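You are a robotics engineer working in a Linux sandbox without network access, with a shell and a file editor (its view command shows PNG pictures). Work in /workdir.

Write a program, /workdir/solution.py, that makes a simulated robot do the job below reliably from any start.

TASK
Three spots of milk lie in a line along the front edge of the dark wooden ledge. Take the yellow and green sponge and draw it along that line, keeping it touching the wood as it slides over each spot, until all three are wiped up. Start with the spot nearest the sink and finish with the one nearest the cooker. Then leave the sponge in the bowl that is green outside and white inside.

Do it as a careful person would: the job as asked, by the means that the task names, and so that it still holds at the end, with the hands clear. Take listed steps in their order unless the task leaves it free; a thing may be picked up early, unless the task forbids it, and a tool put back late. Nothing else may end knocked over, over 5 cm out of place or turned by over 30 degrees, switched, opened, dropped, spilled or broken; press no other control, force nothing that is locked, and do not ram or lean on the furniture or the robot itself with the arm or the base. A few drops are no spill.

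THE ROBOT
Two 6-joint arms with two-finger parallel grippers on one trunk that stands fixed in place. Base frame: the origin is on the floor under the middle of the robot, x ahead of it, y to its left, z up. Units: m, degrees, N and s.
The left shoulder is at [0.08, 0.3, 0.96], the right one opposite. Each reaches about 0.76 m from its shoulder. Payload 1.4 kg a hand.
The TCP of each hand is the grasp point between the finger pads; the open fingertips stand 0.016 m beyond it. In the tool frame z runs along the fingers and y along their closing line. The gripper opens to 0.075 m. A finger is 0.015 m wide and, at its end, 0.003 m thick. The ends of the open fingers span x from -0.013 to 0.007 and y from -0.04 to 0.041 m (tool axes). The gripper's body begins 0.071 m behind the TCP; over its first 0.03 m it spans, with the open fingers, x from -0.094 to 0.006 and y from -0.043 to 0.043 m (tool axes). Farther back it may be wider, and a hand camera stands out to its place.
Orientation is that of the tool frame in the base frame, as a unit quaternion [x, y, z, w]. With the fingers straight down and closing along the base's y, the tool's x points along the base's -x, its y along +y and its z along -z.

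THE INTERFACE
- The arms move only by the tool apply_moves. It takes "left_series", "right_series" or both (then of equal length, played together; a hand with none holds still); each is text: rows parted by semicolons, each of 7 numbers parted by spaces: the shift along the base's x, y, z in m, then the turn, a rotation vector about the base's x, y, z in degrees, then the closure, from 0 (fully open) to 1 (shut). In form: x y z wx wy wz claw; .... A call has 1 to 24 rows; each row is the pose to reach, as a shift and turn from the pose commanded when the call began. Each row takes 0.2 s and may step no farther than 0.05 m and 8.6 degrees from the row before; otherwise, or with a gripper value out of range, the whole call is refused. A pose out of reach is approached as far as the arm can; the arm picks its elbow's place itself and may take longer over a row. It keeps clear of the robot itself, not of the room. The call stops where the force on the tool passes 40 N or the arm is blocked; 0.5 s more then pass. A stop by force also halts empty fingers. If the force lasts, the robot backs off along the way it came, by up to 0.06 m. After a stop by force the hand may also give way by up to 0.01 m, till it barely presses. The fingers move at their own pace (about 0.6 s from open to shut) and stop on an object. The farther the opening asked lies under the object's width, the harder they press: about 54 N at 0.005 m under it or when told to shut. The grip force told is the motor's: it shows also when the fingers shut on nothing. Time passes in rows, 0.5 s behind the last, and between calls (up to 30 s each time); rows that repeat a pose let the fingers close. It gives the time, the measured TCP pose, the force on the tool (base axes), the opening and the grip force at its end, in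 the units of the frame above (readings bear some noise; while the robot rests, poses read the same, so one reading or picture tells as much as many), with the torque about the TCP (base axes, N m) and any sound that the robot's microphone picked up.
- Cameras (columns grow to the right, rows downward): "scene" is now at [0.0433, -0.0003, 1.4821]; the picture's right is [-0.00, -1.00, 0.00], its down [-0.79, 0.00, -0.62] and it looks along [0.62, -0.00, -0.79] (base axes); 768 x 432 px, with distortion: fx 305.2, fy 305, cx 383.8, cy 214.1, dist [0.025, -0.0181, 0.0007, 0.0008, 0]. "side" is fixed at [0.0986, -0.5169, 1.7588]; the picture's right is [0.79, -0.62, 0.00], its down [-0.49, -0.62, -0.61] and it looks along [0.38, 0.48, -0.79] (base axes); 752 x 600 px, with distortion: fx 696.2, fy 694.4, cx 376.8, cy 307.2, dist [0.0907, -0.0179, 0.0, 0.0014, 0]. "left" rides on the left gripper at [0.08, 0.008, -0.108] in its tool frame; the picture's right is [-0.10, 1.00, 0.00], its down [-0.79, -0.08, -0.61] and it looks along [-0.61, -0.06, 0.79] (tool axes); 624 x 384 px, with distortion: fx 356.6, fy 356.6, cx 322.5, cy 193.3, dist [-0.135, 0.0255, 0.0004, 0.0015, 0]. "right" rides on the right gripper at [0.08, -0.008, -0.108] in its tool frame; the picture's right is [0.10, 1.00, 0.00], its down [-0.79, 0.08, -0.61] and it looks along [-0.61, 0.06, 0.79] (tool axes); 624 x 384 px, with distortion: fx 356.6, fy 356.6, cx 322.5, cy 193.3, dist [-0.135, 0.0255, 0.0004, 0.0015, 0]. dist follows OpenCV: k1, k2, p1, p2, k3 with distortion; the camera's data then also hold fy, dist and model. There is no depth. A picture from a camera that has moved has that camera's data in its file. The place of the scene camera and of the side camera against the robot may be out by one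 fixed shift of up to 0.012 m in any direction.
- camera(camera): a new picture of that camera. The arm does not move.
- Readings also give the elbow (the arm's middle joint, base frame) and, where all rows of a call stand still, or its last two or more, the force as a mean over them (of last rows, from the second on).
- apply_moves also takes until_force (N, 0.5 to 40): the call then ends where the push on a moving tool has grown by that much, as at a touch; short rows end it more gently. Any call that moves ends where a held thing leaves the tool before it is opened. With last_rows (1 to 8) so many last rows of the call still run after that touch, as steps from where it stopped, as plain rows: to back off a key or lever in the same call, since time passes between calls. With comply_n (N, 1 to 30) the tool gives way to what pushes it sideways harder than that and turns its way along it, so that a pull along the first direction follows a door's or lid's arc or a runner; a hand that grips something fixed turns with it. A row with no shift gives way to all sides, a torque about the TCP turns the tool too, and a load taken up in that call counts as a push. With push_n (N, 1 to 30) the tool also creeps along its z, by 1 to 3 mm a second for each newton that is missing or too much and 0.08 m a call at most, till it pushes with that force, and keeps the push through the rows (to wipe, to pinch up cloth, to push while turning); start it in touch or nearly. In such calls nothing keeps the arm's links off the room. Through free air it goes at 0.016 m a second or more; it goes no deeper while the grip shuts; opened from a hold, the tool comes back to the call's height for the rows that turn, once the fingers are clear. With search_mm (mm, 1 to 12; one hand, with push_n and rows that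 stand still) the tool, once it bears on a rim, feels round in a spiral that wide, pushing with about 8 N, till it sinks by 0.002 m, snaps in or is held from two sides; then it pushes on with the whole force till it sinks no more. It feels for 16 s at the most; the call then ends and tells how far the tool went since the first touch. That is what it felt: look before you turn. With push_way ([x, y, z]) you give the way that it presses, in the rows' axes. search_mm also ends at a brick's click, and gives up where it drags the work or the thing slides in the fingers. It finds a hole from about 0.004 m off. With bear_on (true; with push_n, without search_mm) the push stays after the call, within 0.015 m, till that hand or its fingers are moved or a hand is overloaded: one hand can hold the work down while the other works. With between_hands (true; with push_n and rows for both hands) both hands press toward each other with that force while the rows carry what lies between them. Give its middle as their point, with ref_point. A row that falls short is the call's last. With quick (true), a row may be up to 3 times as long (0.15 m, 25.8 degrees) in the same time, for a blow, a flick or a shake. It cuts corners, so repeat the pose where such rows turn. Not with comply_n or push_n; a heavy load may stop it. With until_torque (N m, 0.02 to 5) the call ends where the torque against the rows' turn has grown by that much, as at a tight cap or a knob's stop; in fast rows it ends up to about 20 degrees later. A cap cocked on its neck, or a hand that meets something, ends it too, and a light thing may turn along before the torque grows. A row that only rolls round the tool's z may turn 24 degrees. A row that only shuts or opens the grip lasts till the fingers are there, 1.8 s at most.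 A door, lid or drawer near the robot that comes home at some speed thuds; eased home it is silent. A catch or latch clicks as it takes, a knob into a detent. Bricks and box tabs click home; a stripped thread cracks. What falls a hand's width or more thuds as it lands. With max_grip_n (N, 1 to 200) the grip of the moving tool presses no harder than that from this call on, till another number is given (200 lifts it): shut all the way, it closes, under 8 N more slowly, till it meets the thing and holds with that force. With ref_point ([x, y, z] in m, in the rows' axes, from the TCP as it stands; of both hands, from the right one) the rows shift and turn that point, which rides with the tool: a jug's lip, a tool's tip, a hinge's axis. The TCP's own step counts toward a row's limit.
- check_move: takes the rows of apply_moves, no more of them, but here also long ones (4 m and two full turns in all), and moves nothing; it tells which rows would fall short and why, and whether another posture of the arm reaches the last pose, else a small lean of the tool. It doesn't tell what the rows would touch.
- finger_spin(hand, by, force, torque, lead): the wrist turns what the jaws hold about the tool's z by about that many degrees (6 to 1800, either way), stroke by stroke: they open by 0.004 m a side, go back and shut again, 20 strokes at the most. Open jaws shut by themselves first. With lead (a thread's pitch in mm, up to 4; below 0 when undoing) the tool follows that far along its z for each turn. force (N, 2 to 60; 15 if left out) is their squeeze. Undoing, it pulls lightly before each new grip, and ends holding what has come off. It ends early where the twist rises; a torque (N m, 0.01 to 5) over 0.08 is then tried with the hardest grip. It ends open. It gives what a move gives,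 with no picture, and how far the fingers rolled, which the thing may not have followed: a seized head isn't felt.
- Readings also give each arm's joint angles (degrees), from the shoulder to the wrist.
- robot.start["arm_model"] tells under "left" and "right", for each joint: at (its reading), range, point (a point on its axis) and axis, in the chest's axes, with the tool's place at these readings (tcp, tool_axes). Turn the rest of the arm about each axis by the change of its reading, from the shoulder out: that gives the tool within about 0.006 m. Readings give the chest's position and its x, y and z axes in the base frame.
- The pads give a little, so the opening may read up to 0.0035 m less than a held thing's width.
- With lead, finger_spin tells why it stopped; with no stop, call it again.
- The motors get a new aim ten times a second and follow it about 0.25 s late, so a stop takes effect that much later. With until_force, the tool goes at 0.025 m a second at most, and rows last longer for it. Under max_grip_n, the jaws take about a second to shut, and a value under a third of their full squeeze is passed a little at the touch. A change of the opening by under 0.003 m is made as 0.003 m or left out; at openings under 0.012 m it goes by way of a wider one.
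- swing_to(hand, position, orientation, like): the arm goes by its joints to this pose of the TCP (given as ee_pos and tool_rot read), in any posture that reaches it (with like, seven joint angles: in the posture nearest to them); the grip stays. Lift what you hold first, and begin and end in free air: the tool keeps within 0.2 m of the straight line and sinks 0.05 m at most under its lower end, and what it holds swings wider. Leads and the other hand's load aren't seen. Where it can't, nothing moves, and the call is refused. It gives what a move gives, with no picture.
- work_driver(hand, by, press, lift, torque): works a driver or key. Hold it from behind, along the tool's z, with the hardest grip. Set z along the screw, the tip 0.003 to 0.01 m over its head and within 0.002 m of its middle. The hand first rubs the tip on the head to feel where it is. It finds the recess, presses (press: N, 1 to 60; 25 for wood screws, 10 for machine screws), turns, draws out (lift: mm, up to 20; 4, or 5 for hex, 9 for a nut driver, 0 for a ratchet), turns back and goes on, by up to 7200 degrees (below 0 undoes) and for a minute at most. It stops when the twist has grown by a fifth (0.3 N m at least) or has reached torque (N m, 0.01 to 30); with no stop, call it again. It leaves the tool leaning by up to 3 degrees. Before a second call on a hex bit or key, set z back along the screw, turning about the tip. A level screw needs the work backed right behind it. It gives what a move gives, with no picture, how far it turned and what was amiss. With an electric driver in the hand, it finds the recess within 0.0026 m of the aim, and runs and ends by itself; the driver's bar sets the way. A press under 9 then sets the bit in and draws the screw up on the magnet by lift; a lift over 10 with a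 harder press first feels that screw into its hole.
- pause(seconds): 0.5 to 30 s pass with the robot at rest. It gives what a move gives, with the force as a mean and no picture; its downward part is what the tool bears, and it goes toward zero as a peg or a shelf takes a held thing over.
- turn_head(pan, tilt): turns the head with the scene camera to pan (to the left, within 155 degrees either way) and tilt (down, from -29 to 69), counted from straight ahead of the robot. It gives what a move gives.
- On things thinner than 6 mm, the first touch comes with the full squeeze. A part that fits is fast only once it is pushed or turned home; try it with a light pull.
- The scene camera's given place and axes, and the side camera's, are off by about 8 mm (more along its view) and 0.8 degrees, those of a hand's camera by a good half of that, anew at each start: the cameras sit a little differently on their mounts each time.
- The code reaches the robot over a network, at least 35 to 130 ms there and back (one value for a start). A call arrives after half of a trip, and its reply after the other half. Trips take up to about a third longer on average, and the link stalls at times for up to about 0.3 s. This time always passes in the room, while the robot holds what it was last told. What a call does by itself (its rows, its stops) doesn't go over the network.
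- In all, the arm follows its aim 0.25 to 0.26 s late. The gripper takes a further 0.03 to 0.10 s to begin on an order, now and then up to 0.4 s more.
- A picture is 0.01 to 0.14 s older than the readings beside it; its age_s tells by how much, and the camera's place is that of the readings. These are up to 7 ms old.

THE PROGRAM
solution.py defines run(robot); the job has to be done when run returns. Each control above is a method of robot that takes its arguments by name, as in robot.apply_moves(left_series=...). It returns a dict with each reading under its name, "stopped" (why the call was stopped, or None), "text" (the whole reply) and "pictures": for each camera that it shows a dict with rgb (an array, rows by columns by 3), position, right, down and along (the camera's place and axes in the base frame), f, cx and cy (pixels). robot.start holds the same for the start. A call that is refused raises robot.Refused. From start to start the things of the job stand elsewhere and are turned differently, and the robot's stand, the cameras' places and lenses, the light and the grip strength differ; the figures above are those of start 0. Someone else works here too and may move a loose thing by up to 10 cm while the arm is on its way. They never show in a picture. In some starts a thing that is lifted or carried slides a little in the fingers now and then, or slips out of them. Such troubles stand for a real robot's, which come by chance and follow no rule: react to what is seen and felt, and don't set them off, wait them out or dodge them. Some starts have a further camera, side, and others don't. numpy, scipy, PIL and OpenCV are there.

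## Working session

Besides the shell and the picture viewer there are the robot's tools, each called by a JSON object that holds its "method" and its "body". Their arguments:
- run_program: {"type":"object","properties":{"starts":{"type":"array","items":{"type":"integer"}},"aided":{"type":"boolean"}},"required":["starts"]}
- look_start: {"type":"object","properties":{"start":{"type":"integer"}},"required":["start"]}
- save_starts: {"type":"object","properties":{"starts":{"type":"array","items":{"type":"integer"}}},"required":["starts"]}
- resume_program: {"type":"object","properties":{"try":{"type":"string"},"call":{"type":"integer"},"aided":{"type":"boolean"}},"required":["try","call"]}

Start 0 reads:
clock: 0.0
left_ee_pos: [0.307, 0.301, 0.8848]
left_tool_rot: [0.003, 1.0, 0.003, 0.003]
left_contact_force: [-0.1, -0.4, -1.0]
left_wrist_torque: [0.02, -0.01, 0.01]
left_gripper_width: 0.075
left_gripper_force: 0.1
left_joint angles: [0.1, 7.9, 0.0, 118.2, 53.5, 90.4, -0.3]
left_elbow: [0.1159, 0.2999, 1.222]
right_ee_pos: [0.3056, -0.3023, 0.8845]
right_tool_rot: [0.001, 1.0, -0.002, 0.0]
right_contact_force: [0.2, 0.0, 0.0]
right_wrist_torque: [-0.01, 0.01, 0.02]
right_gripper_width: 0.075
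right_gripper_force: 0.0
right_joint angles: [-0.3, 7.9, 0.0, 118.4, 53.7, 90.3, -0.2]
right_elbow: [0.1161, -0.2998, 1.2211]
chest position: [0.0001, -0.0, 0.96]
chest axes: [[1.0, 0.0, 0.0], [0.0, 1.0, 0.0], [0.0, 0.0, 1.0]]
head pan, tilt: [-0.2, 51.7]
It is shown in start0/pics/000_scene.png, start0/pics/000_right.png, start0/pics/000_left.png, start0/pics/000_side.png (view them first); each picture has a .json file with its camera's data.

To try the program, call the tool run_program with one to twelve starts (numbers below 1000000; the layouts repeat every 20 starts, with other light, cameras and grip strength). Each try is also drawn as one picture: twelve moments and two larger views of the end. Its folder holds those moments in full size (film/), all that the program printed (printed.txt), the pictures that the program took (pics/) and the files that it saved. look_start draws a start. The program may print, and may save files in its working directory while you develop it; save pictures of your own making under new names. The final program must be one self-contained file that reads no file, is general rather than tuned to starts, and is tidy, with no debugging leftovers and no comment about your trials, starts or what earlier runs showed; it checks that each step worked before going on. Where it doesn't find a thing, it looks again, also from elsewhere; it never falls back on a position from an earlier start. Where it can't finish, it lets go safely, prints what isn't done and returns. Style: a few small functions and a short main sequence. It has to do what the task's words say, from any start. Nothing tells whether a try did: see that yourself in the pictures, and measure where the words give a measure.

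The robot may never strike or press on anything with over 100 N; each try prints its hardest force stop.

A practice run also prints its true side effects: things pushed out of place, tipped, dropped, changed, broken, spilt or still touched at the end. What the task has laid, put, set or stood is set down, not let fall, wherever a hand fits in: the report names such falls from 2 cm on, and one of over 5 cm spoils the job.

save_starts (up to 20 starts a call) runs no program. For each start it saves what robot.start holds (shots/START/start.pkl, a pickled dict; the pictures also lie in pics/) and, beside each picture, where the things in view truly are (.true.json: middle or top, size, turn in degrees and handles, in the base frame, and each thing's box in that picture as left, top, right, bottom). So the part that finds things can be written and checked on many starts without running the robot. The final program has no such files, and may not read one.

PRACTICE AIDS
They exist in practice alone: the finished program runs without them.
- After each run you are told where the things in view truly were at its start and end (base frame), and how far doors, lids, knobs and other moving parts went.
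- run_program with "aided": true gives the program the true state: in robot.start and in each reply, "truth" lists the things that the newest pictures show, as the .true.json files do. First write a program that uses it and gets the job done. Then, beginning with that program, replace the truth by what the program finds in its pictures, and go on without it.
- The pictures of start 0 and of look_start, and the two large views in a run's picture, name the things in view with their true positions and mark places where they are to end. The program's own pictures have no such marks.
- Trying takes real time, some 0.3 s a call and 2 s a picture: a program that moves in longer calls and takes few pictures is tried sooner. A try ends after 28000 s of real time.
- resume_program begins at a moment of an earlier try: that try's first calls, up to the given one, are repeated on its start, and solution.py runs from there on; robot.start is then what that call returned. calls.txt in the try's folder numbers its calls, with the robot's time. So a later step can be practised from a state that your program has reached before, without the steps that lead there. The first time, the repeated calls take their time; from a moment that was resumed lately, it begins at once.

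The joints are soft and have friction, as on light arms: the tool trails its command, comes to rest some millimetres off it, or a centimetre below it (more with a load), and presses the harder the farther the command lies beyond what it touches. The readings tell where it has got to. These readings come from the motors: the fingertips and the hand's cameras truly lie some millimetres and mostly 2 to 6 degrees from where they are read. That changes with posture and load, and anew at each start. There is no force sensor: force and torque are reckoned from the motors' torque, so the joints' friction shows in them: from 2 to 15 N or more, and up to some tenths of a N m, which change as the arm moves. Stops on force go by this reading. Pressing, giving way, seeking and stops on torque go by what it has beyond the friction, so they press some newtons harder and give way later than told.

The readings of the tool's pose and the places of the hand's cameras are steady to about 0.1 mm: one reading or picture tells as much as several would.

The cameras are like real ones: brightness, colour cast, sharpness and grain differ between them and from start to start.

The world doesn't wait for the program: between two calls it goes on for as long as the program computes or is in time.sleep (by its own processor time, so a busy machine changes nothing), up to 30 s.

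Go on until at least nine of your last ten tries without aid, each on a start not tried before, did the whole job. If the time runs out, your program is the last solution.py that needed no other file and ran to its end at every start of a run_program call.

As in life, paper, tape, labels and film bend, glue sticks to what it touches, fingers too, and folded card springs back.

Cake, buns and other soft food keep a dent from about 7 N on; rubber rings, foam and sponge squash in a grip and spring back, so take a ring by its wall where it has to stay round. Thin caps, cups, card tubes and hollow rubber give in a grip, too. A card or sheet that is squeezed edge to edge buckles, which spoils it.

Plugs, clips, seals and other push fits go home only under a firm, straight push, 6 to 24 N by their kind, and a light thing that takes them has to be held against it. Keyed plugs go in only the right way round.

```bash
cd /workdir; ls -laR . | head -50; cat start0/pics/*.json
```

```text
.:
total 16
drwxr-xr-x  4 agent agent 4096 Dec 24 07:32 .
drwxr-xr-x 22 root  root  4096 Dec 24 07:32 ..
drwxr-xr-x  2 agent agent 4096 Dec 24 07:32 pics
drwxr-xr-x  3 agent agent 4096 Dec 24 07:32 start0

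./pics:
total 8
drwxr-xr-x 2 agent agent 4096 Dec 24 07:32 .
drwxr-xr-x 4 agent agent 4096 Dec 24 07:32 ..

./start0:
total 12
drwxr-xr-x 3 agent agent 4096 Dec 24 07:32 .
drwxr-xr-x 4 agent agent 4096 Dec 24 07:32 ..
drwxr-xr-x 2 agent agent 4096 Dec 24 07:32 pics

./start0/pics:
total 1768
drwxr-xr-x 2 agent agent   4096 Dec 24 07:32 .
drwxr-xr-x 3 agent agent   4096 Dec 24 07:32 ..
-rw-r--r-- 1 agent agent    275 Jan  1  1970 000_left.json
-rw-r--r-- 1 agent agent 305126 Jan  1  1970 000_left.png
-rw-r--r-- 1 agent agent    274 Jan  1  1970 000_right.json
-rw-r--r-- 1 agent agent 325999 Jan  1  1970 000_right.png
-rw-r--r-- 1 agent agent    274 Jan  1  1970 000_scene.json
-rw-r--r-- 1 agent agent 493816 Jan  1  1970 000_scene.png
-rw-r--r-- 1 agent agent    273 Jan  1  1970 000_side.json
-rw-r--r-- 1 agent agent 654589 Jan  1  1970 000_side.png
{"position": [0.2261, 0.308, 0.9926], "right": [0.1026, 0.9947, 0.0082], "down": [0.7828, -0.0858, 0.6162], "along": [0.6137, -0.0568, -0.7875], "f": 356.6, "cx": 322.5, "cy": 193.3, "fy": 356.6, "dist": [-0.135, 0.0255, 0.0004, 0.0015, 0], "model": "radial", "age_s": 0.096}{"position": [0.226, -0.3098, 0.9916], "right": [-0.0975, 0.9952, -0.0047], "down": [0.7871, 0.08, 0.6116], "along": [0.6091, 0.0559, -0.7911], "f": 356.6, "cx": 322.5, "cy": 193.3, "fy": 356.6, "dist": [-0.135, 0.0255, 0.0004, 0.0015, 0], "model": "radial", "age_s": 0.089}{"position": [0.0433, -0.0003, 1.4821], "right": [-0.0037, -1.0, 0.0], "down": [-0.7851, 0.0029, -0.6194], "along": [0.6194, -0.0023, -0.7851], "f": 305.2, "cx": 383.8, "cy": 214.1, "fy": 305.0, "dist": [0.025, -0.0181, 0.0007, 0.0008, 0], "model": "radial", "age_s": 0.093}{"position": [0.0986, -0.5169, 1.7588], "right": [0.7876, -0.6161, 0.0], "down": [-0.4877, -0.6235, -0.611], "along":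 [0.3765, 0.4813, -0.7916], "f": 696.2, "cx": 376.8, "cy": 307.2, "fy": 694.4, "dist": [0.0907, -0.0179, 0.0, 0.0014, 0], "model": "radial", "age_s": 0.112}
```

View /workdir/start0/pics/000_scene.png

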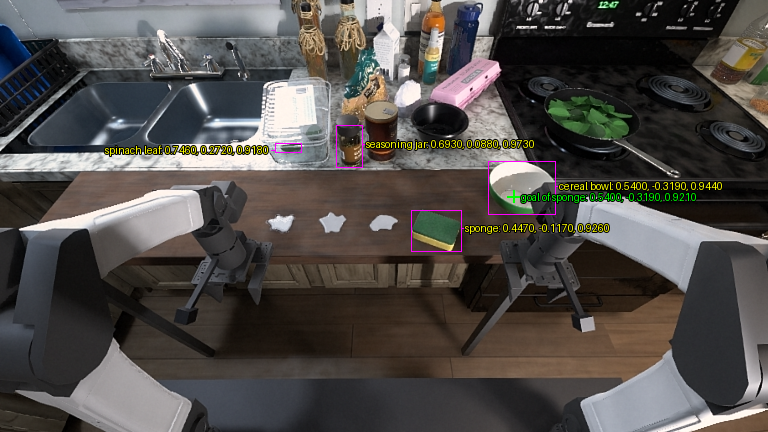

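View /workdir/start0/pics/000_side.png

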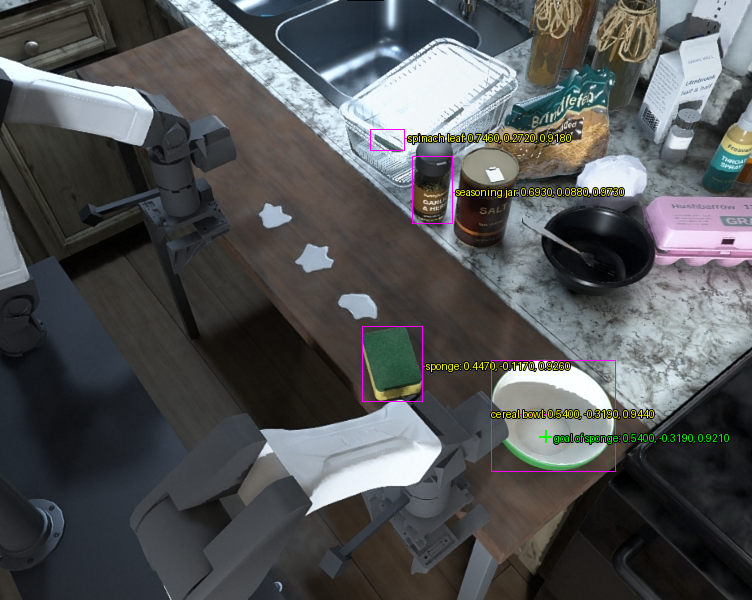

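View /workdir/start0/pics/000_left.png

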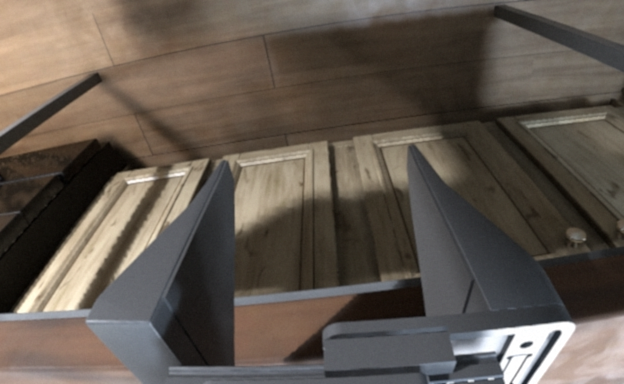

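View /workdir/start0/pics/000_right.png

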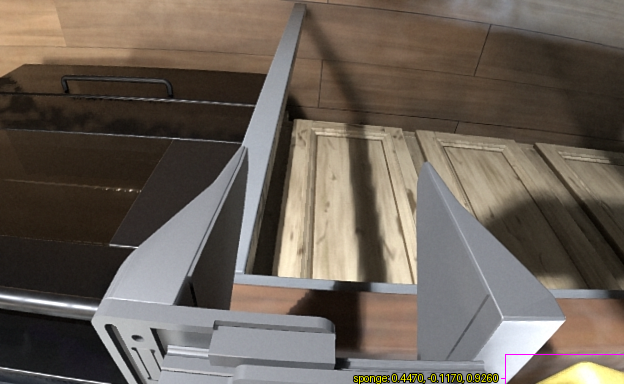

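{"method": "save_starts", "body": {"starts": [0,1,2,3,4,5,6,7,8,9,10,11,12,13,14,15,16,17,18,19]}}

```text
shots/0: start.pkl, pics/000_scene.true.json, pics/000_right.true.json, pics/000_left.true.json, pics/000_side.true.json
shots/1: start.pkl, pics/000_scene.true.json, pics/000_right.true.json, pics/000_left.true.json, pics/000_side.true.json
shots/2: start.pkl, pics/000_scene.true.json, pics/000_right.true.json, pics/000_left.true.json, pics/000_side.true.json
shots/3: start.pkl, pics/000_scene.true.json, pics/000_right.true.json, pics/000_left.true.json, pics/000_side.true.json
shots/4: start.pkl, pics/000_scene.true.json, pics/000_right.true.json, pics/000_left.true.json, pics/000_side.true.json
shots/5: start.pkl, pics/000_scene.true.json, pics/000_right.true.json, pics/000_left.true.json, pics/000_side.true.json
shots/6: start.pkl, pics/000_scene.true.json, pics/000_right.true.json, pics/000_left.true.json, pics/000_side.true.json
shots/7: start.pkl, pics/000_scene.true.json, pics/000_right.true.json, pics/000_left.true.json, pics/000_side.true.json
shots/8: start.pkl, pics/000_scene.true.json, pics/000_right.true.json, pics/000_left.true.json, pics/000_side.true.json
shots/9: start.pkl, pics/000_scene.true.json, pics/000_right.true.json, pics/000_left.true.json, pics/000_side.true.json
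shots/10: start.pkl, pics/000_scene.true.json, pics/000_right.true.json, pics/000_left.true.json, pics/000_side.true.json
shots/11: start.pkl, pics/000_scene.true.json, pics/000_right.true.json, pics/000_left.true.json, pics/000_side.true.json
shots/12: start.pkl, pics/000_scene.true.json, pics/000_right.true.json, pics/000_left.true.json, pics/000_side.true.json
shots/13: start.pkl, pics/000_scene.true.json, pics/000_right.true.json, pics/000_left.true.json, pics/000_side.true.json
shots/14: start.pkl, pics/000_scene.true.json, pics/000_right.true.json, pics/000_left.true.json, pics/000_side.true.json
shots/15: start.pkl, pics/000_scene.true.json, pics/000_right.true.json, pics/000_left.true.json, pics/000_side.true.json
shots/16: start.pkl, pics/000_scene.true.json, pics/000_right.true.json, pics/000_left.true.json, pics/000_side.true.json
shots/17: start.pkl, pics/000_scene.true.json, pics/000_right.true.json, pics/000_left.true.json, pics/000_side.true.json
shots/18: start.pkl, pics/000_scene.true.json, pics/000_right.true.json, pics/000_left.true.json, pics/000_side.true.json
shots/19: start.pkl, pics/000_scene.true.json, pics/000_right.true.json, pics/000_left.true.json, pics/000_side.true.json
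```

```bash
cd /workdir; ls shots/0 shots/0/pics; cat shots/0/pics/000_scene.true.json; echo; python -c "
import pickle
d=pickle.load(open('shots/0/start.pkl','rb'))
for k,v in d.items():
    if k=='pictures':
        for c,p in v.items(): print(c,{a:(b if a!='rgb' else b.shape) for a,b in p.items()})
    else: print(k,repr(v))
"; nproc; free -g; python -c "import cv2,scipy,numpy;print(cv2.__version__,scipy.__version__,numpy.__version__)"
```

```text
shots/0:
pics
start.pkl

shots/0/pics:
000_left.json
000_left.png
000_left.true.json
000_right.json
000_right.png
000_right.true.json
000_scene.json
000_scene.png
000_scene.true.json
000_side.json
000_side.png
000_side.true.json
{"time_s": 0.0, "things": [{"name": "sponge", "centre": [0.447, -0.117, 0.926], "corners": [[0.493, -0.089, 0.913], [0.438, -0.064, 0.913], [0.401, -0.145, 0.939], [0.456, -0.17, 0.913]], "top_z": 0.942, "box": [411, 210, 461, 251]}, {"name": "cereal bowl", "centre": [0.54, -0.319, 0.944], "size": [0.15, 0.148, 0.068], "yaw": 118.0, "tilt": 0, "foot_top_z": [0.91, 0.978], "box": [488, 161, 555, 214]}, {"name": "spinach leaf", "centre": [0.746, 0.272, 0.918], "size": [0.071, 0.037, 0.009], "yaw": -69.0, "tilt": 6, "foot_top_z": [0.91, 0.927], "box": [275, 143, 301, 152]}, {"name": "seasoning jar", "centre": [0.693, 0.088, 0.973], "size": [0.058, 0.057, 0.126], "yaw": -20.0, "tilt": 0, "foot_top_z": [0.91, 1.036], "box": [336, 125, 362, 167]}]}
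stopped None
text 'clock: 0.0\nleft_ee_pos: [0.307, 0.301, 0.8848]\nleft_tool_rot: [0.003, 1.0, 0.003, 0.003]\nleft_contact_force: [-0.1, -0.4, -1.0]\nleft_wrist_torque: [0.02, -0.01, 0.01]\nleft_gripper_width: 0.075\nleft_gripper_force: 0.1\nleft_joint angles: [0.1, 7.9, 0.0, 118.2, 53.5, 90.4, -0.3]\nleft_elbow: [0.1159, 0.2999, 1.222]\nright_ee_pos: [0.3056, -0.3023, 0.8845]\nright_tool_rot: [0.001, 1.0, -0.002, 0.0]\nright_contact_force: [0.2, 0.0, 0.0]\nright_wrist_torque: [-0.01, 0.01, 0.02]\nright_gripper_width: 0.075\nright_gripper_force: 0.0\nright_joint angles: [-0.3, 7.9, 0.0, 118.4, 53.7, 90.3, -0.2]\nright_elbow: [0.1161, -0.2998, 1.2211]\nchest position: [0.0001, -0.0, 0.96]\nchest axes: [[1.0, 0.0, 0.0], [0.0, 1.0, 0.0], [0.0, 0.0, 1.0]]\nhead pan, tilt: [-0.2, 51.7]'
clock 0.0
left_ee_pos [0.307, 0.301, 0.8848]
left_tool_rot [0.003, 1.0, 0.003, 0.003]
left_contact_force [-0.1, -0.4, -1.0]
left_wrist_torque [0.02, -0.01, 0.01]
left_gripper_width 0.075
left_gripper_force 0.1
left_joint angles [0.1, 7.9, 0.0, 118.2, 53.5, 90.4, -0.3]
left_elbow [0.1159, 0.2999, 1.222]
right_ee_pos [0.3056, -0.3023, 0.8845]
right_tool_rot [0.001, 1.0, -0.002, 0.0]
right_contact_force [0.2, 0.0, 0.0]
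right_wrist_torque [-0.01, 0.01, 0.02]
right_gripper_width 0.075
right_gripper_force 0.0
right_joint angles [-0.3, 7.9, 0.0, 118.4, 53.7, 90.3, -0.2]
right_elbow [0.1161, -0.2998, 1.2211]
chest position [0.0001, -0.0, 0.96]
chest axes [[1.0, 0.0, 0.0], [0.0, 1.0, 0.0], [0.0, 0.0, 1.0]]
head pan, tilt [-0.2, 51.7]
scene {'position': array([ 4.3300e-02, -3.0000e-04,  1.4821e+00]), 'right': array([-0.0037, -1.    ,  0.    ]), 'down': array([-0.7851,  0.0029, -0.6194]), 'along': array([ 0.6194, -0.0023, -0.7851]), 'f': 305.2, 'cx': 383.8, 'cy': 214.1, 'fy': 305.0, 'dist': array([ 0.025 , -0.0181,  0.0007,  0.0008,  0.    ]), 'model': 'radial', 'age_s': 0.093, 'rgb': (432, 768, 3)}
right {'position': array([ 0.226 , -0.3098,  0.9916]), 'right': array([-0.0975,  0.9952, -0.0047]), 'down': array([0.7871, 0.08  , 0.6116]), 'along': array([ 0.6091,  0.0559, -0.7911]), 'f': 356.6, 'cx': 322.5, 'cy': 193.3, 'fy': 356.6, 'dist': array([-0.135 ,  0.0255,  0.0004,  0.0015,  0.    ]), 'model': 'radial', 'age_s': 0.089, 'rgb': (384, 624, 3)}
left {'position': array([0.2261, 0.308 , 0.9926]), 'right': array([0.1026, 0.9947, 0.0082]), 'down': array([ 0.7828, -0.0858,  0.6162]), 'along': array([ 0.6137, -0.0568, -0.7875]), 'f': 356.6, 'cx': 322.5, 'cy': 193.3, 'fy': 356.6, 'dist': array([-0.135 ,  0.0255,  0.0004,  0.0015,  0.    ]), 'model': 'radial', 'age_s': 0.096, 'rgb': (384, 624, 3)}
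side {'position': array([ 0.0986, -0.5169,  1.7588]), 'right': array([ 0.7876, -0.6161,  0.    ]), 'down': array([-0.4877, -0.6235, -0.611 ]), 'along': array([ 0.3765,  0.4813, -0.7916]), 'f': 696.2, 'cx': 376.8, 'cy': 307.2, 'fy': 694.4, 'dist': array([ 0.0907, -0.0179,  0.    ,  0.0014,  0.    ]), 'model': 'radial', 'age_s': 0.112, 'rgb': (600, 752, 3)}
arm_model {'left': {'at': [0.06, 7.89, 0.0, 118.24, 53.49, 90.37, -0.27], 'range': [[-148.0, 173.0], [-88.0, 118.0], [0.0, 0.0], [2.0, 175.0], [-88.0, 88.0], [2.0, 178.0], [-118.0, 118.0]], 'point': [[0.06, 0.3, -0.0409], [0.08, 0.3, 0.0], [0.08, 0.3, 0.0], [0.1162, 0.2999, 0.2615], [0.3495, 0.2997, 0.1655], [0.3895, 0.2996, 0.0918], [0.3502, 0.2999, 0.0562]], 'axis': [[0.0, 0.0, -1.0], [0.0011, 1.0, 0.0], [0.0, 0.0, 0.0], [0.0011, 1.0, 0.0], [0.0011, 1.0, 0.0], [1.0, -0.0011, 0.0067], [-0.0067, -0.0064, 1.0]], 'slides': [False, False, False, False, False, False, False], 'tcp': [0.3071, 0.301, -0.0751], 'tool_axes': [[-1.0, 0.0059, -0.0066], [0.0058, 1.0, 0.0064], [0.0067, 0.0064, -1.0]]}, 'right': {'at': [-0.29, 7.94, 0.0, 118.36, 53.67, 90.34, -0.23], 'range': [[-148.0, 173.0], [-88.0, 118.0], [0.0, 0.0], [2.0, 175.0], [-88.0, 88.0], [2.0, 178.0], [-118.0, 118.0]], 'point': [[0.06, -0.3, -0.0409], [0.08, -0.3001, 0.0], [0.08, -0.3001, 0.0], [0.1165, -0.3003, 0.2615], [0.3494, -0.3014, 0.1648], [0.389, -0.3017, 0.0908], [0.3495, -0.3017, 0.0555]], 'axis': [[0.0, 0.0, 1.0], [0.005, 1.0, 0.0], [0.0, 0.0, 0.0], [0.005, 1.0, 0.0], [0.005, 1.0, 0.0], [-1.0, 0.005, -0.0005], [0.0005, -0.006, -1.0]], 'slides': [False, False, False, False, False, False, False], 'tcp': [0.3056, -0.3024, -0.0755], 'tool_axes': [[-1.0, 0.001, -0.0005], [0.001, 1.0, -0.006], [0.0005, -0.006, -1.0]]}}
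2
               total        used        free      shared  buff/cache   available
Mem:               3           0           3           0           0           3
Swap:              0           0           0
4.12.0 1.16.1 2.3.5
```

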